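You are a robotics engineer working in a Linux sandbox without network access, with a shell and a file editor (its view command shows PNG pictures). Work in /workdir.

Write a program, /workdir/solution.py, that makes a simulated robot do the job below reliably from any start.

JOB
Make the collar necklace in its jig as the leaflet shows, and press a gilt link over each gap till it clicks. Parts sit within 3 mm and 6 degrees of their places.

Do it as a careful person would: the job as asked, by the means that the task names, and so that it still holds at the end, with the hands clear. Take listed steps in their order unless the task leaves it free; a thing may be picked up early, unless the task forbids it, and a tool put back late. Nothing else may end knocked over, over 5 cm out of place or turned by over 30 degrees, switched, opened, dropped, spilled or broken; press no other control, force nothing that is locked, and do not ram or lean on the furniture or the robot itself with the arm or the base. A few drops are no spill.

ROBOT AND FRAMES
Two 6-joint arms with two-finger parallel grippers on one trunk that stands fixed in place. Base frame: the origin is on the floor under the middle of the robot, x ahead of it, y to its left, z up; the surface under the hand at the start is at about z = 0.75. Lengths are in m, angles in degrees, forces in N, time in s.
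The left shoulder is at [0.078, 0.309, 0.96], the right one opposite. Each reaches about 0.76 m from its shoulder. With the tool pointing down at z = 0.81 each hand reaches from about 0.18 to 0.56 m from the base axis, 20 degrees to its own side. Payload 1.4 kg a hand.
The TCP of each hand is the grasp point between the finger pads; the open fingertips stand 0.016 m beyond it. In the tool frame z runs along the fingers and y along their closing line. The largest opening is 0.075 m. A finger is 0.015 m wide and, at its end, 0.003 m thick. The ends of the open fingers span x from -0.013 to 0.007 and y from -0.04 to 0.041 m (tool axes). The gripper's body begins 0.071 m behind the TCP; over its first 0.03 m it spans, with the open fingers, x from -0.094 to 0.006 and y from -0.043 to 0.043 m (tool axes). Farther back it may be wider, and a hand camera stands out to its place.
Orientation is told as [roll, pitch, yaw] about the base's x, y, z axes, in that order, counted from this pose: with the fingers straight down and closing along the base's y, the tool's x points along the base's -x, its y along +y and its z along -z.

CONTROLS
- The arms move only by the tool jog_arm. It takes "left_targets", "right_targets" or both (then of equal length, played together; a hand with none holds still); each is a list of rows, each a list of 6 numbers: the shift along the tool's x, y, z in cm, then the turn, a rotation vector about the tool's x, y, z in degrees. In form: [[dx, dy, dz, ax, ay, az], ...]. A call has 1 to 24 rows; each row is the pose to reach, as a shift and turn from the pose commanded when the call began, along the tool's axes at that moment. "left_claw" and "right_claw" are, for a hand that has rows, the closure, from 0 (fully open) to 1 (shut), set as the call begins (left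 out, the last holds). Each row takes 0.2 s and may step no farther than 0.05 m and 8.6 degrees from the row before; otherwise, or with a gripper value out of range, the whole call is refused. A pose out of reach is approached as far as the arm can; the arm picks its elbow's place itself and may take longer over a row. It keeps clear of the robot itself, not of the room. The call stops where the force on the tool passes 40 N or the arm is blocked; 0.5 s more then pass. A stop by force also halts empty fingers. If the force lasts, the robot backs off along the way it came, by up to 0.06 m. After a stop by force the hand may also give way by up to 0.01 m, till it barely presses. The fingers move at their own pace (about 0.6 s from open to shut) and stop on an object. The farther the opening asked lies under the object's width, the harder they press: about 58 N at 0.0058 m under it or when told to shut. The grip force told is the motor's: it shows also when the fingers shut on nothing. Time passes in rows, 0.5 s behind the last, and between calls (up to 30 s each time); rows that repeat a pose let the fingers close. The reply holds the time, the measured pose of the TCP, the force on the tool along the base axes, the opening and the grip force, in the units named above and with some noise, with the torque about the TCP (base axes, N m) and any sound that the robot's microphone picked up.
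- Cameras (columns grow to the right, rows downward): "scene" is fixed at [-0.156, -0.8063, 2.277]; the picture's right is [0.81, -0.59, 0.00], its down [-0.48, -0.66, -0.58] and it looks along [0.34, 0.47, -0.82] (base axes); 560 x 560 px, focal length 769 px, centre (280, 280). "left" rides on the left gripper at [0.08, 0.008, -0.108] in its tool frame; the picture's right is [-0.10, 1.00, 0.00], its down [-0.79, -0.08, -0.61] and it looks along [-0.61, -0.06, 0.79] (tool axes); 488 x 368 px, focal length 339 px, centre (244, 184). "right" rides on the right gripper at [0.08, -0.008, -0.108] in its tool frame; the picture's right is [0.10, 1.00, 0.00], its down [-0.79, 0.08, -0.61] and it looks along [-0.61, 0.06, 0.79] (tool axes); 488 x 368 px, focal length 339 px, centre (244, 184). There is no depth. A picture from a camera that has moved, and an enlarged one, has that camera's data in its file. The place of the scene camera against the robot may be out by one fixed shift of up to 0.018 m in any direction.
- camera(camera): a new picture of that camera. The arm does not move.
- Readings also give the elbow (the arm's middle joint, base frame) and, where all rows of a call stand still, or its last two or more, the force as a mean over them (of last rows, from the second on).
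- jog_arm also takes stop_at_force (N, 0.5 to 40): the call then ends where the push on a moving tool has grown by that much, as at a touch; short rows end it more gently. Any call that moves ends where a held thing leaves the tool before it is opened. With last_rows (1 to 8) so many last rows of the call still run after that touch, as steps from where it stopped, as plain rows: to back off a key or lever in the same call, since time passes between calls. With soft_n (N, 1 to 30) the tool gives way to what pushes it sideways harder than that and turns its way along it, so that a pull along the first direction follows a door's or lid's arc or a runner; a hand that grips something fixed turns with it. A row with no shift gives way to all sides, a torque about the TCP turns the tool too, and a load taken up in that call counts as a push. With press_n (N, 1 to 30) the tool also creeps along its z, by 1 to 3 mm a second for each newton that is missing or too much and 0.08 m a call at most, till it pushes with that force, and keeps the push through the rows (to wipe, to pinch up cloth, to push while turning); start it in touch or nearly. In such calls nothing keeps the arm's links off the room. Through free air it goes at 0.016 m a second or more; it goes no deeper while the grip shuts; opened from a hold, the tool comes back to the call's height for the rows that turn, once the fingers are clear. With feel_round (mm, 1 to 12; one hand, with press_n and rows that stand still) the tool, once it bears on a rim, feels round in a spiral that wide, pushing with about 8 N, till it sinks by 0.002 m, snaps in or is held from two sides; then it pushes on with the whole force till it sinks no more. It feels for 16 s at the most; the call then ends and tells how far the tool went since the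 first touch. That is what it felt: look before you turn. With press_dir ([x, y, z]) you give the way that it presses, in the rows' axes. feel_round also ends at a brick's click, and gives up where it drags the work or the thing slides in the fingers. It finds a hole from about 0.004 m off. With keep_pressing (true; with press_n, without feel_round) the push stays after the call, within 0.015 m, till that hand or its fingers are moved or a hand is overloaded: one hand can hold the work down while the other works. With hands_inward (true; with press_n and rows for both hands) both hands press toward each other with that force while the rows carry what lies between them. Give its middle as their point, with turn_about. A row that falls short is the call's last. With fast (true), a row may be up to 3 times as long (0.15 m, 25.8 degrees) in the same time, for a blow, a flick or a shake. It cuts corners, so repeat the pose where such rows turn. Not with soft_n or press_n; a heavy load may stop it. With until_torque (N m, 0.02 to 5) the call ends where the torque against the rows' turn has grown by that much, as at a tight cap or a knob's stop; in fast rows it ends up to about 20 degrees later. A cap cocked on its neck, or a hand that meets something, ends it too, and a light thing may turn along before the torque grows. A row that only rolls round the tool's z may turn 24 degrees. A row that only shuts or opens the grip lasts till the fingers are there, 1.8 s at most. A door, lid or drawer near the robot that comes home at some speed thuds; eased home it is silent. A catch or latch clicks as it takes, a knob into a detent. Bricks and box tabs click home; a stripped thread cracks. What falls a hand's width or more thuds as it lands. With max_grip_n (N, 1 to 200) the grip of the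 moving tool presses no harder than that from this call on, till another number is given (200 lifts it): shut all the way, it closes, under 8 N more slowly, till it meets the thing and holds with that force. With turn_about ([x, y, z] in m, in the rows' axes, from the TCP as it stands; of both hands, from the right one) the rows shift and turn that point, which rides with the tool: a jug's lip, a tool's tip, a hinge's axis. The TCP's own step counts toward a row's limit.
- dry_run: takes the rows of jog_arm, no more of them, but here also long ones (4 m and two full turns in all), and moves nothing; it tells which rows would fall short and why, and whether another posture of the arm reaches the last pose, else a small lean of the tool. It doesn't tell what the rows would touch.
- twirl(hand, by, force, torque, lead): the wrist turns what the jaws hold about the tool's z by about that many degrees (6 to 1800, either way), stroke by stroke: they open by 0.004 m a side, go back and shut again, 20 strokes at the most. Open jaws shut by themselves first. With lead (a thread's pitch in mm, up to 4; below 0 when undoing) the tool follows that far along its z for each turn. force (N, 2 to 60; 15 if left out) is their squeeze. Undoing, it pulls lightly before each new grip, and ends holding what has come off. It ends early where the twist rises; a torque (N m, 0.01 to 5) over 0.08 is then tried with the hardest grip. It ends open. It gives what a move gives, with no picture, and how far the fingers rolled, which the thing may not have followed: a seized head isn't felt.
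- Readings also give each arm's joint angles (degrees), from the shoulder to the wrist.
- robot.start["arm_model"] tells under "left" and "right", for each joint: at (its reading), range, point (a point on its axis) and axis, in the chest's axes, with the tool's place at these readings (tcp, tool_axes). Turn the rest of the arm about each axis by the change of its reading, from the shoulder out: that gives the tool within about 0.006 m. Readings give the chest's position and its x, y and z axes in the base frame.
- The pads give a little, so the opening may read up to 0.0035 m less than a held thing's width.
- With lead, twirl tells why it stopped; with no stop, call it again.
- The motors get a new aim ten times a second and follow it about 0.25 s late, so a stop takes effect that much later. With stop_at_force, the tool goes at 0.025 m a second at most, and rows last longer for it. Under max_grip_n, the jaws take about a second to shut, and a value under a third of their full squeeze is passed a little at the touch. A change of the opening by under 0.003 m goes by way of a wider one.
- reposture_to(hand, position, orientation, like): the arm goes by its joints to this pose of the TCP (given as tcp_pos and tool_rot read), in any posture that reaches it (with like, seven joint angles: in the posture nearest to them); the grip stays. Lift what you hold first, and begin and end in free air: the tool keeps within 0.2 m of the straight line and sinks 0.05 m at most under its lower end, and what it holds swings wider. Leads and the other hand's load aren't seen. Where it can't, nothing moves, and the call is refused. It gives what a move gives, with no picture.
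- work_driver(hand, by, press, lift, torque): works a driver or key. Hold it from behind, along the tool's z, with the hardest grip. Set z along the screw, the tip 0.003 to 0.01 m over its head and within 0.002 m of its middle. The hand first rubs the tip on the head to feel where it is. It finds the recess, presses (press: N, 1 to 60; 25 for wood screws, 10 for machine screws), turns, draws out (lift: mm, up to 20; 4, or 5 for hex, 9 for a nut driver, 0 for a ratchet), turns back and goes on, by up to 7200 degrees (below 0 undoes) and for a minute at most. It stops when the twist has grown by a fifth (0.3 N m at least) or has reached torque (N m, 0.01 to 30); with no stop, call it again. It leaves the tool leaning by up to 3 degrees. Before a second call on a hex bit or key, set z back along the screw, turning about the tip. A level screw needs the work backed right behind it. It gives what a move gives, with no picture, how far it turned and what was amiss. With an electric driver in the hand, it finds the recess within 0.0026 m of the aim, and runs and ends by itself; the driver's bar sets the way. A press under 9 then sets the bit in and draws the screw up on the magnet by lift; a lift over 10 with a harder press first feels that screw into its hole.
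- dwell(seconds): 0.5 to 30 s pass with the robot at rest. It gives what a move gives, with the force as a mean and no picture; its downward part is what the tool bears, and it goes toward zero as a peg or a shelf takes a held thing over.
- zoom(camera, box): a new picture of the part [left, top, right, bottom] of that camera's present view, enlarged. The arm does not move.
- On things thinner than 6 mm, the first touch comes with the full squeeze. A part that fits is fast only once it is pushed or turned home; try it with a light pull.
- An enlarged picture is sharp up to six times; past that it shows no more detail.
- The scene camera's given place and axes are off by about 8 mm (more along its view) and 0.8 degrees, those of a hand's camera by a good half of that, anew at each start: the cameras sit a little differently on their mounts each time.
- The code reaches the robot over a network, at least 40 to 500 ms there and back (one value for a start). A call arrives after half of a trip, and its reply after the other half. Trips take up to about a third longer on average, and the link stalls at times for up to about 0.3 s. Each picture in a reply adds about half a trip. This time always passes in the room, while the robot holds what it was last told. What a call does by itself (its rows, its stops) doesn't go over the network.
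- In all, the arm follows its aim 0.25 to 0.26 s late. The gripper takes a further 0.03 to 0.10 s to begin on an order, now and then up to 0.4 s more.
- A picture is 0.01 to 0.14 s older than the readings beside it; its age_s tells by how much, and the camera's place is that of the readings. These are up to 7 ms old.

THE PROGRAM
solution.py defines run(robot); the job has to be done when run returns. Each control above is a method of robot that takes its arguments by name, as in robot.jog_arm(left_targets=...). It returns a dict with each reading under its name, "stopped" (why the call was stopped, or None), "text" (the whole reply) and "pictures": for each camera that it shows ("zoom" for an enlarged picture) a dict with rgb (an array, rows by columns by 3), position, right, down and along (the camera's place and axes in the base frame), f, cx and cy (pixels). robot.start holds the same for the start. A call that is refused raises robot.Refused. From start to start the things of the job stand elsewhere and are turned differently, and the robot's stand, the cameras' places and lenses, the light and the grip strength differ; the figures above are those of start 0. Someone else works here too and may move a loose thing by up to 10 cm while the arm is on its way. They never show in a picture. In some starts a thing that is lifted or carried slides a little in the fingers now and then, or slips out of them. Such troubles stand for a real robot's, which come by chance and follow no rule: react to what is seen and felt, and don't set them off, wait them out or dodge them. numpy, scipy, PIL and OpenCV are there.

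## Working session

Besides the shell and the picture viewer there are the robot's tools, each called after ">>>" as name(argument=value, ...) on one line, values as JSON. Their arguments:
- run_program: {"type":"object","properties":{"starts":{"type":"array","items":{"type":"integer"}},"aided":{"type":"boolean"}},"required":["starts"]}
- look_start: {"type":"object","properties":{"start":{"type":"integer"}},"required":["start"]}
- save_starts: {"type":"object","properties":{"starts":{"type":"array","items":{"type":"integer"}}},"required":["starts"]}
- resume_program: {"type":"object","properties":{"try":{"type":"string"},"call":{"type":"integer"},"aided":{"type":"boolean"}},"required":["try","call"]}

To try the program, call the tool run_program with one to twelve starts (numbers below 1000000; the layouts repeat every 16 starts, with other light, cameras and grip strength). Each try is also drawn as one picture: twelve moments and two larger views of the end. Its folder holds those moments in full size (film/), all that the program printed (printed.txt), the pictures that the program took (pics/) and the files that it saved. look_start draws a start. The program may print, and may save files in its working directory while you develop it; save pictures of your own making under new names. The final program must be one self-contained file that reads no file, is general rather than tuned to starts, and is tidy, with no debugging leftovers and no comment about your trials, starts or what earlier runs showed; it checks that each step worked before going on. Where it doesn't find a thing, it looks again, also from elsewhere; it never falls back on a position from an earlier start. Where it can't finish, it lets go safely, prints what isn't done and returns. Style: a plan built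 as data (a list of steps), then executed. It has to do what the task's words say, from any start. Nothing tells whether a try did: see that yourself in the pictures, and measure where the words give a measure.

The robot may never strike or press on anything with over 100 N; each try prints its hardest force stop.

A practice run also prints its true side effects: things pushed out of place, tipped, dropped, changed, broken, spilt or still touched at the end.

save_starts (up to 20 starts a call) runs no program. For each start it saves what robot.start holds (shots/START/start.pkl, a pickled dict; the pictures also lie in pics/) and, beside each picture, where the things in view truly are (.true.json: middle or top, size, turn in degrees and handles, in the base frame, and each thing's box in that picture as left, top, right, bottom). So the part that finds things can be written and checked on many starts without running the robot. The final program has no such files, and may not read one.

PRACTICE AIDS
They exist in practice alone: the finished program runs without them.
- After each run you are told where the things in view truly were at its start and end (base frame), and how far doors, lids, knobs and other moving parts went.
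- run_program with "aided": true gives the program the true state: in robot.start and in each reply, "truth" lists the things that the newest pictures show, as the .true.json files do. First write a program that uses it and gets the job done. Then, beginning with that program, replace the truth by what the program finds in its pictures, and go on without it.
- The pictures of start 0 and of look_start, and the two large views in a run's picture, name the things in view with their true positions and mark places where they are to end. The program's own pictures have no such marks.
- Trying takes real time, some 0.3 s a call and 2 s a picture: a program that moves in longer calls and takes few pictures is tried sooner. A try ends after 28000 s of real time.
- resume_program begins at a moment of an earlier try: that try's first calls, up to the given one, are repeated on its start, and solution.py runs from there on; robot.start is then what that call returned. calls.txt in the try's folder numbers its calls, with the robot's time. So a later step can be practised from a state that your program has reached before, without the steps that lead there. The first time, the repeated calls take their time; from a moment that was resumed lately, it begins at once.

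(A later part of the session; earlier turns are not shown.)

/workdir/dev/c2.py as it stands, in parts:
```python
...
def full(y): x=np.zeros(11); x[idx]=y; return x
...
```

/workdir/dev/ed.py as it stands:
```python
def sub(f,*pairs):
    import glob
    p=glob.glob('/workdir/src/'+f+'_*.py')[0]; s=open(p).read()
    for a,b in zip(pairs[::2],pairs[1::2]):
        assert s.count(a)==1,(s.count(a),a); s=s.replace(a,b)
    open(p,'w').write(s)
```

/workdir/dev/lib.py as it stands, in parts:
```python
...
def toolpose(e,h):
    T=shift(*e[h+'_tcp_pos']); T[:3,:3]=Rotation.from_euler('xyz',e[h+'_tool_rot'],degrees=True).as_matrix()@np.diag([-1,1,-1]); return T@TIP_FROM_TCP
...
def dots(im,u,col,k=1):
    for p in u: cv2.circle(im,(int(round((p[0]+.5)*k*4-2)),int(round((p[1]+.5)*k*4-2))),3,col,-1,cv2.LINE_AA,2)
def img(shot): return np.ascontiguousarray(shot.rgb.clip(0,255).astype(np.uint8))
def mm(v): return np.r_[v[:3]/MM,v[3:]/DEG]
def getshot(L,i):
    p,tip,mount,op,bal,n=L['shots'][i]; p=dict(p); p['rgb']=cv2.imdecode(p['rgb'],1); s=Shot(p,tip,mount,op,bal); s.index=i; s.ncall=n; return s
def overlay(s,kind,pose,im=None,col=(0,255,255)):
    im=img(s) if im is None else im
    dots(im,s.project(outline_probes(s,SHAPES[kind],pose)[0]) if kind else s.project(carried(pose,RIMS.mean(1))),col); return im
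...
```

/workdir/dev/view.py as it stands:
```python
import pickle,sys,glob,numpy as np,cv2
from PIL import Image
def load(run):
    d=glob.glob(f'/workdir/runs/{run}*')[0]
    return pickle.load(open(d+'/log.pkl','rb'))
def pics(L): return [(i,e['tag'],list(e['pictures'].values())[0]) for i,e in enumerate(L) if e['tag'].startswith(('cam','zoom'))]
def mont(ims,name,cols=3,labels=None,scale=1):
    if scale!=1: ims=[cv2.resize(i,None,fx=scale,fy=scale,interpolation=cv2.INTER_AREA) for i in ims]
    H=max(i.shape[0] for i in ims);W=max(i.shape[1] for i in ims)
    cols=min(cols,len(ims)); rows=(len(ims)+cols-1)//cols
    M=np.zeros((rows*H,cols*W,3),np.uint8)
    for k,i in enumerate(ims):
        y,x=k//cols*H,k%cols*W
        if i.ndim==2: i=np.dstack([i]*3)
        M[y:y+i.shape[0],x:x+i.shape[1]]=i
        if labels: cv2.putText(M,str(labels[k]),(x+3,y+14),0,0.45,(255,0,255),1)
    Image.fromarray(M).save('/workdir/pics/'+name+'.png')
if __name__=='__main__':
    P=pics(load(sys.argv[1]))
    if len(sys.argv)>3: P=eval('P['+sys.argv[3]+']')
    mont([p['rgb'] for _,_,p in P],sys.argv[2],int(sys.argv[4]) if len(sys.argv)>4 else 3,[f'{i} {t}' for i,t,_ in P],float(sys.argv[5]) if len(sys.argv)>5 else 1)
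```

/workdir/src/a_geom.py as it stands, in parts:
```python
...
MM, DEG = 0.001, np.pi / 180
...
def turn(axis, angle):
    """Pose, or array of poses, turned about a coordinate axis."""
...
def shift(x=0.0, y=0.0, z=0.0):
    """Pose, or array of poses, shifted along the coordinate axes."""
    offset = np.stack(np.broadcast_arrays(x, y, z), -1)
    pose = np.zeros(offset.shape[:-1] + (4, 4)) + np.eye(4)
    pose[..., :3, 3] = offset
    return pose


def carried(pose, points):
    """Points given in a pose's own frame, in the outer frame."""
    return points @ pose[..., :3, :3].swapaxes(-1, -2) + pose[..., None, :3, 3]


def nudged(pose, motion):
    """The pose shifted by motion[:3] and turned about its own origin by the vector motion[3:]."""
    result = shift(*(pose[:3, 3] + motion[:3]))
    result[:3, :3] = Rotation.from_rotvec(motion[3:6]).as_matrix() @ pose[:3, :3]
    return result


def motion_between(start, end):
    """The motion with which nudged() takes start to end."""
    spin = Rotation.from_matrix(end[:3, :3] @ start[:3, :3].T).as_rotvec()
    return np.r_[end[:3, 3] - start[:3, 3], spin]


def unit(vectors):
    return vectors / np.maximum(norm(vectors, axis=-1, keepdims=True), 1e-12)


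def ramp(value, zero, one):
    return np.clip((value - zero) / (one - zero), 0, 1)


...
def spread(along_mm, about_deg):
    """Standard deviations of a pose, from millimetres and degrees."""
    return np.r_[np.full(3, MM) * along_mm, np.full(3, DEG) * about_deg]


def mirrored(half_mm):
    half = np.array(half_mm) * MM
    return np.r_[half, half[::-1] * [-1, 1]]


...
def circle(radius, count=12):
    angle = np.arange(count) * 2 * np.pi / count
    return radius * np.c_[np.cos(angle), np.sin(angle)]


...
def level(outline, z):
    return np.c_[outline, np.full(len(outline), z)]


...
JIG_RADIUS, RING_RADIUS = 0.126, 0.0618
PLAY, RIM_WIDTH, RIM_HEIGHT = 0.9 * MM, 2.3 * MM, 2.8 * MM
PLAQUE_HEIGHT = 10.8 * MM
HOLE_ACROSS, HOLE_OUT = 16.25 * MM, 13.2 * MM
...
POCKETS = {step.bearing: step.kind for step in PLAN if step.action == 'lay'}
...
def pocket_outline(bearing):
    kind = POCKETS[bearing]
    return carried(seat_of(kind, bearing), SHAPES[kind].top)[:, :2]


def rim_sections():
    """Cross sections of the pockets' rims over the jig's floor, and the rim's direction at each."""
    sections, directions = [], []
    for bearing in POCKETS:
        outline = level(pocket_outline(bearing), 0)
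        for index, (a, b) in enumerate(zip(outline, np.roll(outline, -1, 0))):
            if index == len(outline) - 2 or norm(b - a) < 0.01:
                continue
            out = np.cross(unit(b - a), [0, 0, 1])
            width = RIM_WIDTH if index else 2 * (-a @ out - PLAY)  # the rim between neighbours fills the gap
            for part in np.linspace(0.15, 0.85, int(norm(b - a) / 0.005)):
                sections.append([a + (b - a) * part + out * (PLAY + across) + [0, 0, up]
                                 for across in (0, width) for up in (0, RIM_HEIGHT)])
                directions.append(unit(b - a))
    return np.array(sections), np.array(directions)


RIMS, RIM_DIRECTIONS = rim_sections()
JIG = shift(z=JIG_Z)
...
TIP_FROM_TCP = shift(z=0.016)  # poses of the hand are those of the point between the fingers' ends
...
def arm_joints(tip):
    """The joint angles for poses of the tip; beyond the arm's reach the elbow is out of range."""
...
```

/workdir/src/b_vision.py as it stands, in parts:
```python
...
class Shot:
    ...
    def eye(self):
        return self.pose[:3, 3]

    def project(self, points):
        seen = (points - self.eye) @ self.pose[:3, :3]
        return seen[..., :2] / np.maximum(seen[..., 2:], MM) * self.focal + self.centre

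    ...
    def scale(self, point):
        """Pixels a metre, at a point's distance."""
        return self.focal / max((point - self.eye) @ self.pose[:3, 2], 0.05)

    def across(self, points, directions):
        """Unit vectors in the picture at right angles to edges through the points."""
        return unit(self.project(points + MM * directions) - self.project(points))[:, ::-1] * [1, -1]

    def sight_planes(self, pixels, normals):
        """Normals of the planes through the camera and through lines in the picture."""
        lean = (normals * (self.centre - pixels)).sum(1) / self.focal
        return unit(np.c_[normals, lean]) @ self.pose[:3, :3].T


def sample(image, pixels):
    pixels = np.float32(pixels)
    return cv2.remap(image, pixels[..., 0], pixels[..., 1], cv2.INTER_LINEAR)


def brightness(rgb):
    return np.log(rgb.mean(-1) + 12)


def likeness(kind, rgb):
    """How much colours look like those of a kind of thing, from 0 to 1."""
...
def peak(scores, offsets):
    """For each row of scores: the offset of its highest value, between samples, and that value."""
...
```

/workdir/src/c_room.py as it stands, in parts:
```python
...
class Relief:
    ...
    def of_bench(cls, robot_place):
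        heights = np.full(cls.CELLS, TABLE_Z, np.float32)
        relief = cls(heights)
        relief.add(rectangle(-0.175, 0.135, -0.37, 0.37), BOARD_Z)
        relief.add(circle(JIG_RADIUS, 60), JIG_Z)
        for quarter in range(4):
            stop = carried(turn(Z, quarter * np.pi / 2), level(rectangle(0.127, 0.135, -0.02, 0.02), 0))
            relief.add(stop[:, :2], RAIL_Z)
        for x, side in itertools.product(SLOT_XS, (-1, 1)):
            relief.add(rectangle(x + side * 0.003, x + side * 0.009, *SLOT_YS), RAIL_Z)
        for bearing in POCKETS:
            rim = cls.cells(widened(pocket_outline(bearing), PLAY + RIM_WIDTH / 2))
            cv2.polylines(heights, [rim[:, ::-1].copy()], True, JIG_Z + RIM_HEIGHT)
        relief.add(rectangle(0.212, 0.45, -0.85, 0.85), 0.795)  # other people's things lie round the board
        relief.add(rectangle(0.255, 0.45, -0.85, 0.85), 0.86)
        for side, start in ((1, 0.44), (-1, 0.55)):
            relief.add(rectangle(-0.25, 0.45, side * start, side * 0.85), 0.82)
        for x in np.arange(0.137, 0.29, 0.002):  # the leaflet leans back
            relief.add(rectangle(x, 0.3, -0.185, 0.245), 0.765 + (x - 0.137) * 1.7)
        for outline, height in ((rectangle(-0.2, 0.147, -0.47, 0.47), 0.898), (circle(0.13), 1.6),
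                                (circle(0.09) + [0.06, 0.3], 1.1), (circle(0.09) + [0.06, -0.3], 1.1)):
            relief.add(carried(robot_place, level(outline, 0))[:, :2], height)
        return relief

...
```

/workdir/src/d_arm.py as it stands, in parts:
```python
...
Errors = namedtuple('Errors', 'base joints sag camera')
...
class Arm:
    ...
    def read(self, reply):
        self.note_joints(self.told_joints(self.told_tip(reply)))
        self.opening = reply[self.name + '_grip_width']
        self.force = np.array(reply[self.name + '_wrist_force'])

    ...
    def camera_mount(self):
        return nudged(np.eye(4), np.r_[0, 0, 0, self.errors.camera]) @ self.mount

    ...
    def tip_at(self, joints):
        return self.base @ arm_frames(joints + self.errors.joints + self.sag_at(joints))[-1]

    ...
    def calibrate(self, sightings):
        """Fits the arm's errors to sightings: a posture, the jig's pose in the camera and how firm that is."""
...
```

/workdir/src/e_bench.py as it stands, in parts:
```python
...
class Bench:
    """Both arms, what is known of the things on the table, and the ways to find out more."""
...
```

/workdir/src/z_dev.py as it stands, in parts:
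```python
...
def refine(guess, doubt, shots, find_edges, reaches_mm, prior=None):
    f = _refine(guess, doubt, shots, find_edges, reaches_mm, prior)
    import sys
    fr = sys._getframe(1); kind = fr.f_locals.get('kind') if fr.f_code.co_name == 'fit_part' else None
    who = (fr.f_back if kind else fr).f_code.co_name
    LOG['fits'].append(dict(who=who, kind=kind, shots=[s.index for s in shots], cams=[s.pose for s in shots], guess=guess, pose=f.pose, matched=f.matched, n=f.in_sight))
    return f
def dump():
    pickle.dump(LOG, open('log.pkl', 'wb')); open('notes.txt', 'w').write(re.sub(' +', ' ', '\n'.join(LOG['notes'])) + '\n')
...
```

```bash
cd /workdir/dev; cat > sh.py <<'E'
from lib import *
# sh.py cols scale RUN:i,j,k ...   (negative index: no overlay)
ims=[];lab=[]
for a in sys.argv[3:]:
    run,idx=a.split(':'); L=load(run.replace('_','_start')+'/')
    for i in eval('['+idx+']'):
        s=getshot(L,abs(i)); im=img(s); F=[f for f in L['fits'] if i in f['shots']]
        R=[f for f in F if f['who']=='fitted']
        if R: F=[f for f in F if f['who']!='fitted']+[max(R,key=lambda f:f['matched']-.5*f['n'])]
        for f in F:
            s.pose=f['cams'][f['shots'].index(i)]; overlay(s,f['kind'],f['pose'],im,(0,255,255) if f['kind'] else (255,0,255))
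        ims.append(im); lab.append(f'{run}:{abs(i)}')
mont(ims,'a',int(sys.argv[1]),lab,float(sys.argv[2]))
E
sed -i "s#d=glob.glob(f'/workdir/runs/{run}\*')\[0\]#d=glob.glob(f'/workdir/runs/{run}'+('' if run.endswith('/') else '*'))[0]#" view.py
python3 sh.py 3 1 013_6:105,106,107,110,111,118 013_0:111,112,115
```

```text
(no output)
```

View /workdir/pics/a.png

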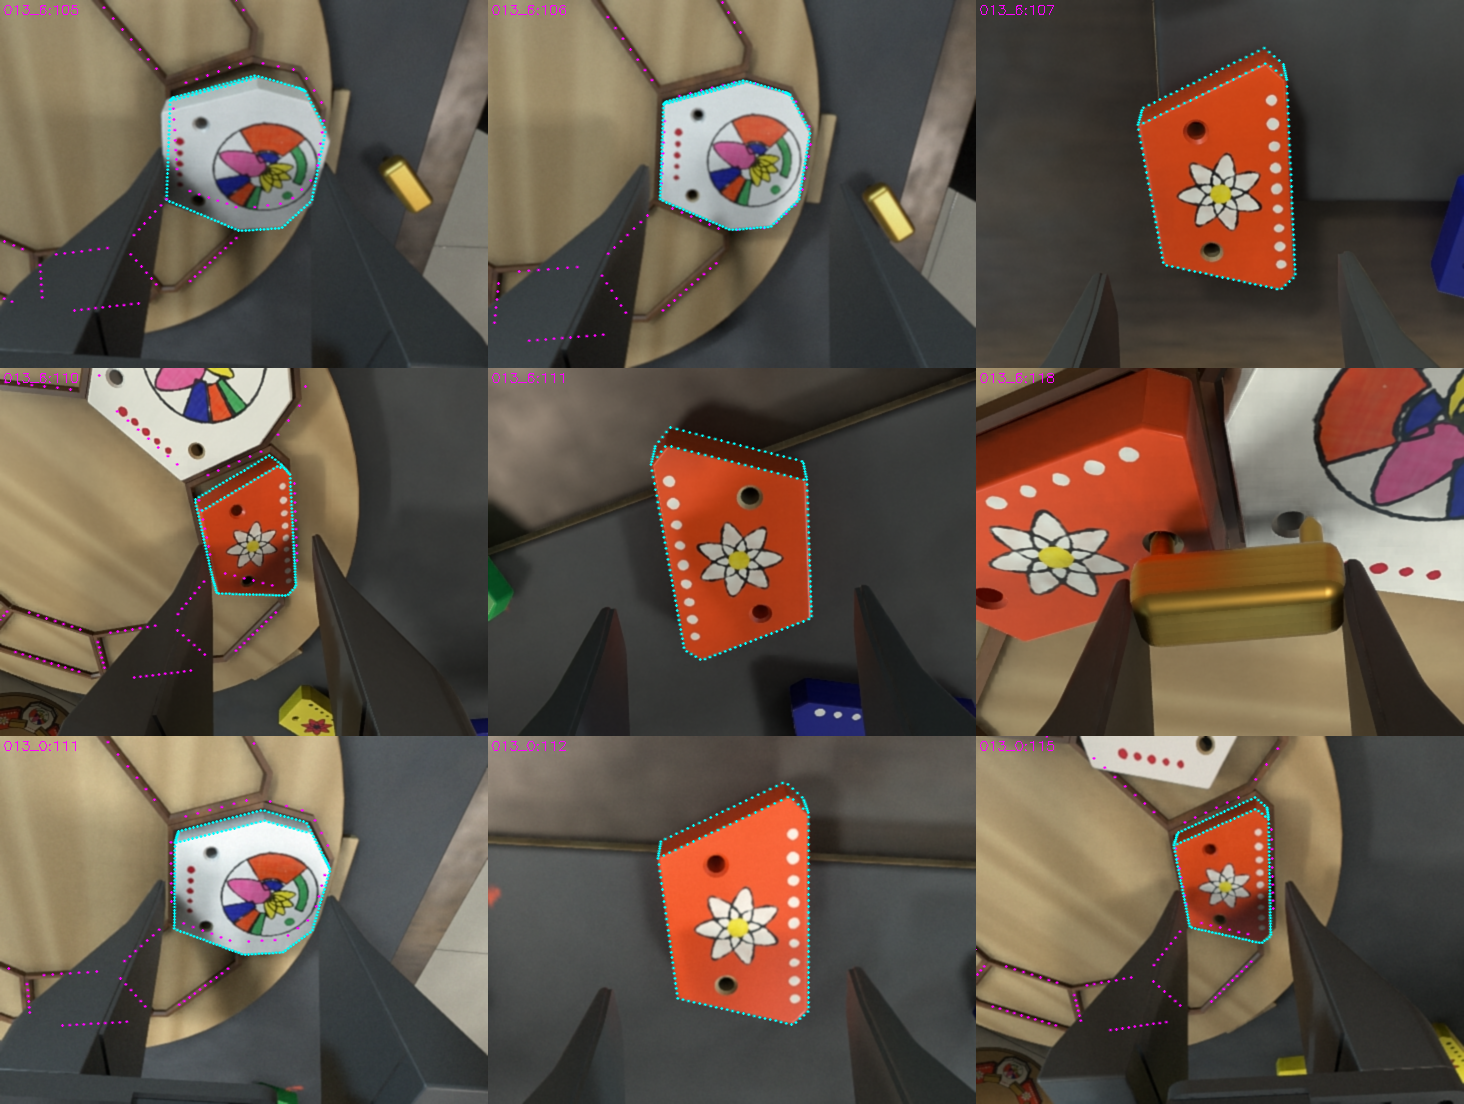

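```bash
cd /workdir/dev; cat > t15.py <<'E'
from lib import *
ims=[]
for run,i,c in (('013_start6/',102,None),('013_start6/',103,None),('013_start6/',114,None),('013_start6/',101,None)):
    L=load(run); s=getshot(L,i); f=refine(JIG,spread(3,1),[s],rim_edges,(5,3,2,1.2,1)); print(mm(motion_between(JIG,f.pose)),f.matched,f.in_sight,s.eye)
    im=cv2.resize(img(s),None,fx=1.5,fy=1.5,interpolation=cv2.INTER_CUBIC)
    for k,col in ((0,(0,0,255)),(1,(0,255,255)),(2,(0,0,255)),(3,(0,255,255))): dots(im,s.project(carried(f.pose,RIMS[:,k])),col,1.5)
    ims.append(im)
mont(ims,'a',2)
E
python3 t15.py
```

```text
[ 0.37 -0.01 -0.14  0.18  0.04  0.03] 72.14009398881818 85 [-0.04 -0.13  0.92]
[ 0.23  2.7  -2.66 -0.06  0.07  0.57] 26.267178494878223 36 [ 0.04 -0.06  0.92]
[-2.49  1.37  1.    0.08 -0.12 -0.29] 40.07750491604055 72 [-0.11  0.03  0.92]
[0.1  0.43 0.99 0.17 0.16 0.08] 57.60695875168031 62 [-0.05  0.    0.97]
```

View /workdir/pics/a.png

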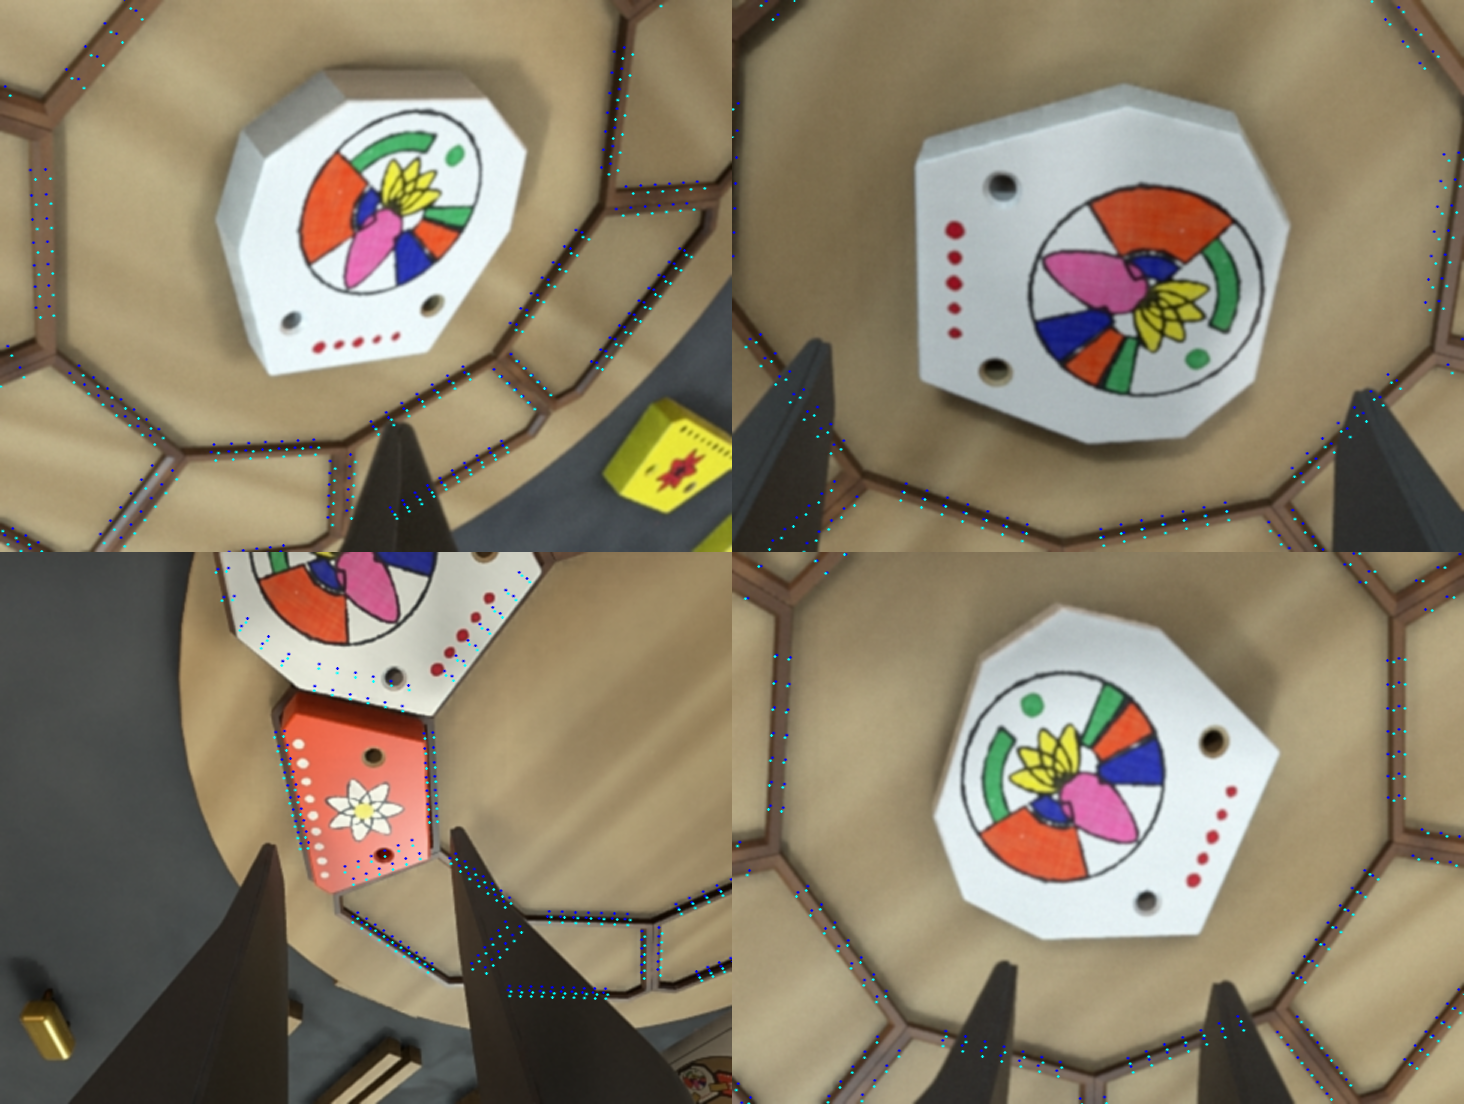

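```bash
cd /workdir/dev; cat > t15.py <<'E'
from lib import *
ims=[]
for run,i in (('013_start6/',103),('013_start6/',114),('013_start0/',115),('013_start0/',20)):
    L=load(run); s=getshot(L,i); r,g,b=np.moveaxis(s.rgb,-1,0); w=likeness('wood',s.rgb)>.9
    for f in (np.log((g-.9*b).clip(0)+8),np.log((1.35*g-.35*r-.8*b).clip(0)+8)):
        ims.append(((f-np.median(f[w]))*200+180).clip(0,255).astype(np.uint8))
mont(ims[::2]+ims[1::2],'a',4,None,.75)
E
python3 t15.py
```

```text
(no output)
```

View /workdir/pics/a.png

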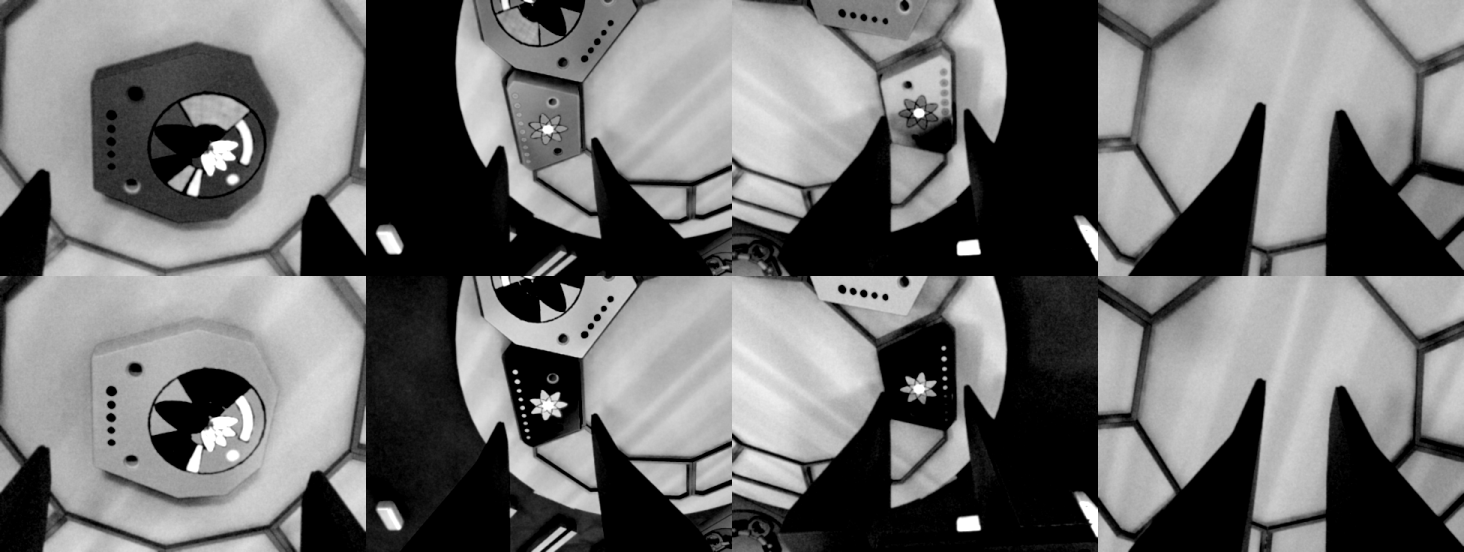

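```bash
cd /workdir/dev; python3 - <<'E'
from ed import sub
sub('b','''def brightness(rgb):
    return np.log(rgb.mean(-1) + 12)
''','''def warmth(rgb):
    """High on the jig's pale wood and low on its rims, with or without a sheen."""
    return (rgb[..., 1] - 0.88 * rgb[..., 2]).clip(0) + 8
''','''        falls.append((brightness(sample(shot.rgb, line + out)) - brightness(sample(shot.rgb, line - out))).clip(0))
''','''        beside, on = (warmth(sample(shot.rgb, line + way)) for way in (out, -out))
        falls.append((beside - on).clip(0) / beside.max(1, keepdims=True))
''','''cv2.morphologyEx(brightness(shot.rgb),''','''cv2.morphologyEx(np.log(warmth(shot.rgb)),''','ramp(strength, 0.08, 0.2)','ramp(strength, 0.1, 0.25)')
E
cat > t16.py <<'E'
from lib import *
# separate edges; per-class lateral offsets of each side + height
cls=[];OUT=[]
for bearing in POCKETS:
    o=level(pocket_outline(bearing),0)
    for index,(a,b) in enumerate(zip(o,np.roll(o,-1,0))):
        if index==len(o)-2 or norm(b-a)<.01: continue
        name='radial' if index==0 else 'inner' if index==len(o)-1 else 'outer' if len(o)==6 else 'big%d'%min(index,6-index)
        cls+=[name]*int(norm(b-a)/.005)
names=sorted(set(cls)); ci=np.array([names.index(c) for c in cls]); OUT=np.cross(RIM_DIRECTIONS,[0,0,1])
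obs=[]
for run in ('013_start0/','013_start6/','012_start17/','012_start18/','012_start23/','012_start30/'):
    L=load(run)
    for i in range(len(L['shots'])):
        s=getshot(L,i)
        if i in (0,1,2,3,14,15,16,17) or s.scale(JIG[:3,3])<1500 or norm(s.eye[:2])>.3: continue
        try: f=refine(JIG,spread(3,1),[s],rim_edges,(5,3,2,1.2,1))
        except Exception: continue
        if f.matched<45: continue
        world=carried(f.pose,RIMS); px=s.project(world); n=s.across(world[:,0],RIM_DIRECTIONS); ext=(px*n[:,None]).sum(2); rows=np.arange(len(RIMS)); sc=s.scale(JIG[:3,3])
        offs=np.arange(-1.3*MM*sc,1.3*MM*sc,.25); O=[]
        for corner,sg in ((ext.argmin(1),-1),(ext.argmax(1),1)):
            line=px[rows,corner][:,None]+offs[:,None]*n[:,None]; out=sg*n[:,None]*.8
            a,b=warmth(sample(s.rgb,line+out)),warmth(sample(s.rgb,line-out)); ok=(likeness('wood',sample(s.rgb,line+out*1.5*MM*sc)).min(1)>.9)&(sample(s.free,line).min(1)>.99)
            off,st=peak((a-b)/a.max(1,keepdims=True),offs); O.append((corner,s.sight_planes(px[rows,corner]+off[:,None]*n,n),ok&(st>.08)))
        ok=O[0][2]&O[1][2]
        obs.append((f.pose,s.eye,np.r_[rows[ok],rows[ok]],np.r_[O[0][0][ok],O[1][0][ok]],np.r_[O[0][1][ok],O[1][1][ok]],sc))
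print(len(obs),sum(len(o[2]) for o in obs))
for lo,hi in ((1500,2300),(2300,9000)):
  ob=[o for o in obs if lo<o[5]<hi]; K=2*len(names)+1; A=[];B=[]
  for j,(T,e,r,c,pl,sc) in enumerate(ob):
    W=carried(T,RIMS[r,c]); a=np.zeros((len(r),K+6*len(ob))); a[np.arange(len(r)),2*ci[r]+c//2]=(pl*OUT[r]).sum(1); a[:,K-1]=pl[:,2]*(c%2)
    a[:,K+6*j:K+6*j+6]=np.c_[pl,np.cross(W-T[:3,3],pl)*10]; A.append(a); B.append(((e-W)*pl).sum(1)/MM)
  A=np.vstack(A);B=np.concatenate(B); w=np.ones(len(B)); g=np.zeros((2,A.shape[1])); g[0,2*names.index('inner'):][:2]=30; g[1,2*names.index('radial'):][:2]=30
  for _ in range(8):
    x=np.linalg.solve(A.T@(A*w[:,None])+1e-3*np.eye(A.shape[1])+g.T@g,A.T@(w*B)); res=B-A@x; w=1/(1+(res/.25)**2)
  print(len(ob),{n:(x[2*i:2*i+2]).round(2).tolist() for i,n in enumerate(names)},'dh',x[K-1].round(2),'mad',np.median(abs(res)).round(3),'radial width',norm(RIMS[0,2]-RIMS[0,0])/MM)
E
python3 t16.py
```

```text
131 28132
110 {'big1': [-0.52, 0.76], 'big2': [-0.47, 0.51], 'big3': [-0.36, 0.32], 'inner': [-0.27, 0.28], 'outer': [-0.57, 0.57], 'radial': [-0.18, 0.15]} dh -0.78 mad 0.1 radial width 5.587500016982837
21 {'big1': [-0.15, 0.4], 'big2': [-0.69, 0.02], 'big3': [-0.23, 0.22], 'inner': [-0.24, 0.24], 'outer': [-0.47, 0.76], 'radial': [-0.14, 0.14]} dh -0.6 mad 0.073 radial width 5.587500016982837
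```

```bash
cd /workdir/dev; cat > t15.py <<'E'
from lib import *
L=load('005_start14'); P=pics(L)
a=[p['rgb'] for i,t,p in P if i in (39,)][0]
L=load('013_start6/'); b=img(getshot(L,102))[:184,:244]; c=img(getshot(L,118))[:184,150:394]
g=lambda im,k:(255*(cv2.resize(im,None,fx=k,fy=k,interpolation=cv2.INTER_CUBIC)/255)**.7).astype(np.uint8)
mont([g(a[:184,130:374],2.5),g(a[150:334,130:374],2.5),g(b,2.5),g(c,2.5)],'a',2)
E
python3 t15.py
```

```text
(no output)
```

View /workdir/pics/a.png

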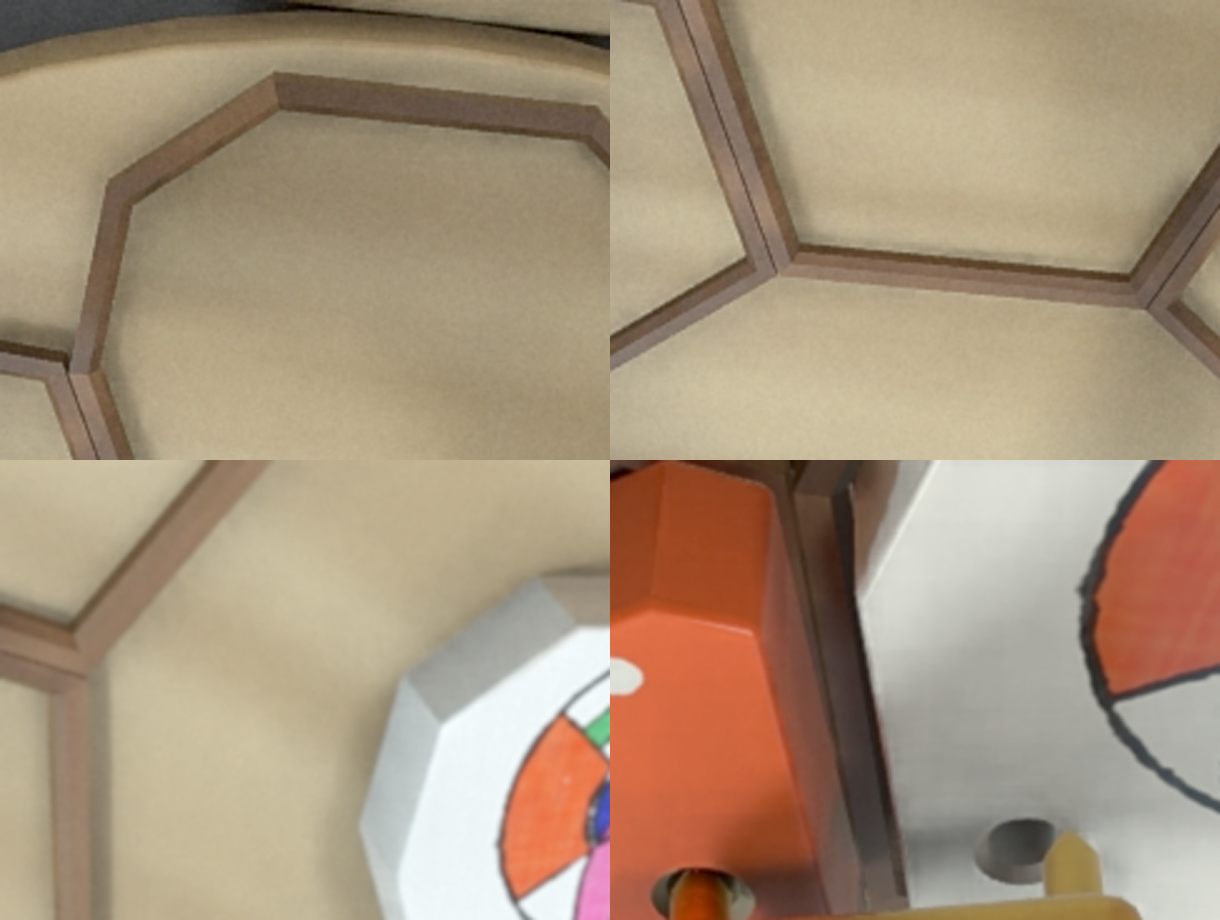

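```bash
cd /workdir/dev; python3 - <<'E'
from ed import sub
sub('a','''PLAY, RIM_WIDTH, RIM_HEIGHT = 0.9 * MM, 2.3 * MM, 2.8 * MM
''','''RIM_HEIGHT = 3 * MM
RIM_SLOPE = np.array([(0.5, 0), (0.5, 1), (2.5, 3)]) * MM  # a rim's inner side: out from the plaque, and up
RIM_BACK = np.array([(3.5, 3), (3.5, 0)]) * MM
''','''            width = RIM_WIDTH if index else 2 * (-a @ out - PLAY)  # the rim between neighbours fills the gap
''','''            back = RIM_BACK if index else RIM_SLOPE * [-1, 1] - [2 * a @ out, 0]  # neighbours' rims lie back to back
''','''                sections.append([a + (b - a) * part + out * (PLAY + across) + [0, 0, up]
                                 for across in (0, width) for up in (0, RIM_HEIGHT)])
''','''                sections.append([a + (b - a) * part + out * across + [0, 0, up] for across, up in np.r_[RIM_SLOPE, back]])
''')
sub('c','PLAY + RIM_WIDTH / 2','3 * MM')
s=open('t16.py').read(); s=s[:s.index('for lo,hi')]+"pickle.dump((obs,cls),open('obs.pkl','wb'))\n"; open('t16.py','w').write(s)
E
python3 t16.py; cat > t17.py <<'E'
from lib import *
import lib
obs,cls=pickle.load(open('obs.pkl','rb')); cls=np.array(cls)
# parametric model; sections keep their (bearing,index,part)
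idx=[]
for bearing in POCKETS:
    o=level(pocket_outline(bearing),0)
    for index,(a,b) in enumerate(zip(o,np.roll(o,-1,0))):
        if index==len(o)-2 or norm(b-a)<.01: continue
        idx+=[(bearing,index,p) for p in np.linspace(.15,.85,int(norm(b-a)/.005))]
N='w0 w1 dep bx1 by1 bx2 by2 h1 s2 h back'.split(); p0=np.array([18.8,29.8,33.95,27,46.7,14.1,56.8,1,2.5,3,3.5])
def model(p):
    w0,w1,dep,bx1,by1,bx2,by2,h1,s2,h,bk=p; S=np.array([(.5,0),(.5,h1),(s2,h)])*MM; Bk=np.array([(bk,h),(bk,0)])*MM; R=[]
    O={b:carried(turn(Z,(b-90)*DEG),level((mirrored([(w0,0),(w1,29.9),(bx1,by1),(bx2,by2)]) if b==180 else mirrored([(w0,0),(w1,29.9),(25.8,dep)]))+[0,.0618],0)) for b in POCKETS}
    for be,i,part in idx:
        a,b=O[be][i],O[be][(i+1)%len(O[be])]; d=unit(b-a); out=np.array([d[1],-d[0],0]); sec=np.r_[S,Bk if i else S*[-1,1]-[2*a@out,0]]
        R.append(a+(b-a)*part+sec[:,:1]*out+sec[:,1:]*[0,0,1])
    return np.array(R)
R0=model(p0); D=np.stack([(model(p0+e)-R0)/MM for e in np.eye(len(p0))],-1); K=len(p0)
for lo,hi in ((1500,2300),(2300,9000)):
  ob=[o for o in obs if lo<o[5]<hi]; A=[];B=[];C=[]
  for j,(T,e,r,c,pl,sc) in enumerate(ob):
    W=carried(T,R0[r,c]); a=np.zeros((len(r),K+6*len(ob))); a[:,:K]=np.einsum('ni,nik->nk',pl,D[r,c])
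    a[:,K+6*j:K+6*j+6]=np.c_[pl,np.cross(W-T[:3,3],pl)*10]; A.append(a); B.append(((e-W)*pl).sum(1)/MM); C+=[f'{x}{y}' for x,y in zip(cls[r],c)]
  A=np.vstack(A);B=np.concatenate(B); w=np.ones(len(B)); C=np.array(C)
  for _ in range(8):
    x=np.linalg.solve(A.T@(A*w[:,None])+1e-2*np.eye(A.shape[1]),A.T@(w*B)); res=B-A@x; w=1/(1+(res/.25)**2)
  print(len(ob),dict(zip(N,(p0+x[:K]).round(2).tolist())),'mad',np.median(abs(res)).round(3),{str(c):round(float(np.median(res[C==c])),2) for c in sorted(set(C)) if (C==c).sum()>40})
E
python3 t17.py
```

```text
Traceback (most recent call last):
  File "/workdir/dev/t16.py", line 1, in <module>
    from lib import *
  File "/workdir/dev/lib.py", line 2, in <module>
    exec(''.join(open(f).read() for f in sorted(glob.glob('/workdir/src/[a-y]_*.py'))))
    ~~~~^^^^^^^^^^^^^^^^^^^^^^^^^^^^^^^^^^^^^^^^^^^^^^^^^^^^^^^^^^^^^^^^^^^^^^^^^^^^^^^
  File "<string>", line 204, in <module>
  File "<string>", line 201, in rim_sections
ValueError: setting an array element with a sequence. The requested array has an inhomogeneous shape after 1 dimensions. The detected shape was (214,) + inhomogeneous part.
Traceback (most recent call last):
  File "/workdir/dev/t17.py", line 1, in <module>
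    from lib import *
  File "/workdir/dev/lib.py", line 2, in <module>
    exec(''.join(open(f).read() for f in sorted(glob.glob('/workdir/src/[a-y]_*.py'))))
    ~~~~^^^^^^^^^^^^^^^^^^^^^^^^^^^^^^^^^^^^^^^^^^^^^^^^^^^^^^^^^^^^^^^^^^^^^^^^^^^^^^^
  File "<string>", line 204, in <module>
  File "<string>", line 201, in rim_sections
ValueError: setting an array element with a sequence. The requested array has an inhomogeneous shape after 1 dimensions. The detected shape was (214,) + inhomogeneous part.
```

```bash
cd /workdir/dev; sed -i 's/np.array(\[(3.5, 3), (3.5, 0)\])/np.array([(3.5, 0), (3.5, 1), (3.5, 3)])/' ../src/a_geom.py; sed -i 's/Bk=np.array(\[(bk,h),(bk,0)\])/Bk=np.array([(bk,0),(bk,1),(bk,h)])/' t17.py; python3 t16.py; python3 t17.py
```

```text
137 28866
110 {'w0': 18.66, 'w1': 29.54, 'dep': 33.65, 'bx1': 26.74, 'by1': 46.68, 'bx2': 13.85, 'by2': 56.55, 'h1': 1.49, 's2': 1.59, 'h': 2.47, 'back': 3.51} mad 0.076 {'big10': 0.04, 'big11': -0.04, 'big13': -0.01, 'big15': -0.03, 'big20': 0.0, 'big25': -0.0, 'inner0': 0.05, 'inner1': 0.01, 'inner2': -0.12, 'inner3': 0.02, 'inner5': -0.01, 'outer0': 0.01, 'outer1': 0.0, 'outer3': 0.01, 'outer5': -0.01, 'radial0': 0.01, 'radial1': -0.04, 'radial2': 0.08, 'radial3': 0.01, 'radial4': 0.02, 'radial5': -0.13}
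27 {'w0': 18.73, 'w1': 29.6, 'dep': 33.75, 'bx1': 26.69, 'by1': 46.72, 'bx2': 13.53, 'by2': 56.7, 'h1': 1.69, 's2': 1.46, 'h': 2.7, 'back': 3.44} mad 0.049 {'inner0': 0.03, 'inner1': -0.0, 'inner2': -0.06, 'inner3': 0.0, 'inner5': -0.03, 'outer0': -0.01, 'outer5': -0.0, 'radial0': -0.01, 'radial1': -0.01, 'radial2': 0.05, 'radial3': -0.02, 'radial4': 0.02}
```

```bash
cd /workdir/dev; python3 - <<'E'
from ed import sub
sub('a','[(0.5, 0), (0.5, 1), (2.5, 3)]','[(0.38, 0), (0.38, 1.6), (1.4, 2.6)]','[(3.5, 0), (3.5, 1), (3.5, 3)]','[(3.35, 0), (3.35, 1.6), (3.35, 2.6)]','0.126, 0.0618','0.126, 0.0617',
'[(18.8, 0), (29.8, 29.9), (25.8, 33.95)]','[(18.8, 0), (29.7, 30), (25.8, 33.95)]','[(18.8, 0), (29.8, 29.9), (27, 46.7), (14.1, 56.8)]','[(18.8, 0), (29.7, 30), (26.85, 46.85), (13.8, 56.85)]')
E
cat > t18.py <<'E'
from lib import *
class R: pass
for run in ('012_start17/','012_start18/','012_start23/','012_start30/'):
    L=load(run); r=R(); r.start=L['start']; b=Bench(r)
    for arm,(name,S,mount,err),first in zip(b.arms,L['states'],(0,14)):
        arm.mount=mount; arm.errors=Errors(*err); new=[]
        for s0,i in zip(S,[0,1,2,3,7,8,9,10,11,12,13]):
            s=getshot(L,first+i); s.pose=JIG@inv(s0[1]); f=refine(JIG,spread(30,10),[s],rim_edges,(4,2.5,1.5,1.2)); new.append((s0[0],inv(s.pose)@f.pose,f.stiffness,f.share))
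        out=[]
        for k in (.99,.995,1,1.005,1.01,1.015):
            N=[(q,shift(*K[:3,3]*(k-1))@K,st) for q,K,st,_ in new]; arm.calibrate(N)
            res=np.array([mm(motion_between(JIG,arm.tip_at(q)@arm.camera_mount@K)) for q,K,_ in N]); out.append((round(float(np.sqrt((res[:,:3]**2).mean())),2),round(float(np.sqrt((res[:,3:]**2).mean())),3)))
        print(run,name,round(min(n[3] for n in new),2),out)
E
python3 t18.py
```

```text
012_start17/ left 0.94 [(0.82, 0.14), (0.57, 0.078), (0.45, 0.07), (0.6, 0.11), (0.92, 0.16), (1.39, 0.183)]
012_start17/ right 0.93 [(0.59, 0.14), (0.43, 0.092), (0.44, 0.08), (0.62, 0.112), (0.88, 0.151), (1.24, 0.175)]
012_start18/ left 0.58 [(0.67, 0.13), (0.45, 0.11), (0.38, 0.136), (0.54, 0.191), (0.82, 0.246), (1.15, 0.301)]
012_start18/ right 0.76 [(0.57, 0.169), (0.44, 0.099), (0.39, 0.086), (0.48, 0.111), (0.7, 0.144), (0.99, 0.174)]
012_start23/ left 0.68 [(0.89, 0.113), (0.57, 0.086), (0.4, 0.1), (0.46, 0.151), (0.7, 0.213), (1.08, 0.254)]
012_start23/ right 0.78 [(0.78, 0.19), (0.48, 0.109), (0.27, 0.056), (0.39, 0.092), (0.71, 0.161), (1.09, 0.229)]
012_start30/ left 0.89 [(1.12, 0.1), (0.69, 0.065), (0.46, 0.061), (0.57, 0.098), (0.92, 0.139), (1.37, 0.175)]
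012_start30/ right 0.84 [(0.92, 0.241), (0.63, 0.141), (0.37, 0.07), (0.32, 0.071), (0.53, 0.145), (0.81, 0.248)]
```

```bash
cd /workdir/dev; cat plot.py | head -20; cat > t19.py <<'E'
from lib import *
def moves(run):
  L=load(run); C={h:toolpose(L['start'],h)@inv(TIP_FROM_TCP) for h in('left','right')}; B={'left':shift(.06,.3,.96),'right':shift(.06,-.3,.96)}; Q={};out=[]
  ik=lambda h,T:arm_joints(inv(B[h])@T@TIP_FROM_TCP)/DEG
  for i,(n,k,r) in enumerate(L['calls']):
    if n not in('jog_arm','reposture_to'): continue
    for h in C:
        M=toolpose(r,h)@inv(TIP_FROM_TCP); q=ik(h,M)
        if n=='reposture_to' and k['hand']==h: C[h]=toolpose({h+'_tcp_pos':k['position'],h+'_tool_rot':k['orientation']},h)@inv(TIP_FROM_TCP)
        if h+'_targets' in k:
            a0=ik(h,C[h]); C[h]=C[h]@nudged(np.eye(4),np.array(k[h+'_targets'][-1])*spread(10,1))
            if r['stopped']: C[h]=M
            elif 'press_n' in k: return out
            elif h in Q: out.append((h,Q[h],a0,ik(h,C[h]),q,len(k[h+'_targets']),i))
        Q[h]=q
  return out
if __name__=='__main__':
  ims=[]
  for run in sys.argv[1:]:
    M=moves(run)
    for j in range(6):
        im=np.full((240,240,3),255,np.uint8)
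        for t in range(0,240,40): cv2.line(im,(t,0),(t,240),(0,0,0) if t==120 else (220,220,220)); cv2.line(im,(0,t),(240,t),(0,0,0) if t==120 else (220,220,220))
        for h,q0,a0,a1,q1,n,i in M:
            x=np.clip(a1[j]-q0[j],-1.4,1.4); cv2.circle(im,(int(120+80*x),int(120-160*(a1[j]-q1[j]))),2,(255,0,0) if h=='left' else (0,0,255),-1 if n<5 else 1)
        ims.append(im)
  mont(ims,'a',6)
E
python3 t19.py 013_start0/ 013_start6/
```

```text
import numpy as np,cv2
COL=[(255,0,0),(0,160,0),(0,0,255),(200,0,200),(0,170,170),(150,120,0),(0,0,0)]
def plot(Y,lo,hi,W=900,H=220,marks=None):
    im=np.full((H,W,3),255,np.uint8); Y=np.array(Y); x=np.linspace(5,W-5,len(Y))
    for v in np.linspace(lo,hi,9): y=int((hi-v)/(hi-lo)*(H-1)); cv2.line(im,(0,y),(W,y),(215,215,215)); cv2.putText(im,'%g'%round(v,3),(0,y+4),0,.3,(0,0,0))
    if marks:
        for xx,m in zip(x,marks): cv2.putText(im,m,(int(xx)-3,H-3),0,.3,(0,0,0))
    for k in range(Y.shape[1]): cv2.polylines(im,[np.c_[x,(hi-Y[:,k])/(hi-lo)*(H-1)].astype(np.int32)],False,COL[k],1,cv2.LINE_AA)
    return im
```

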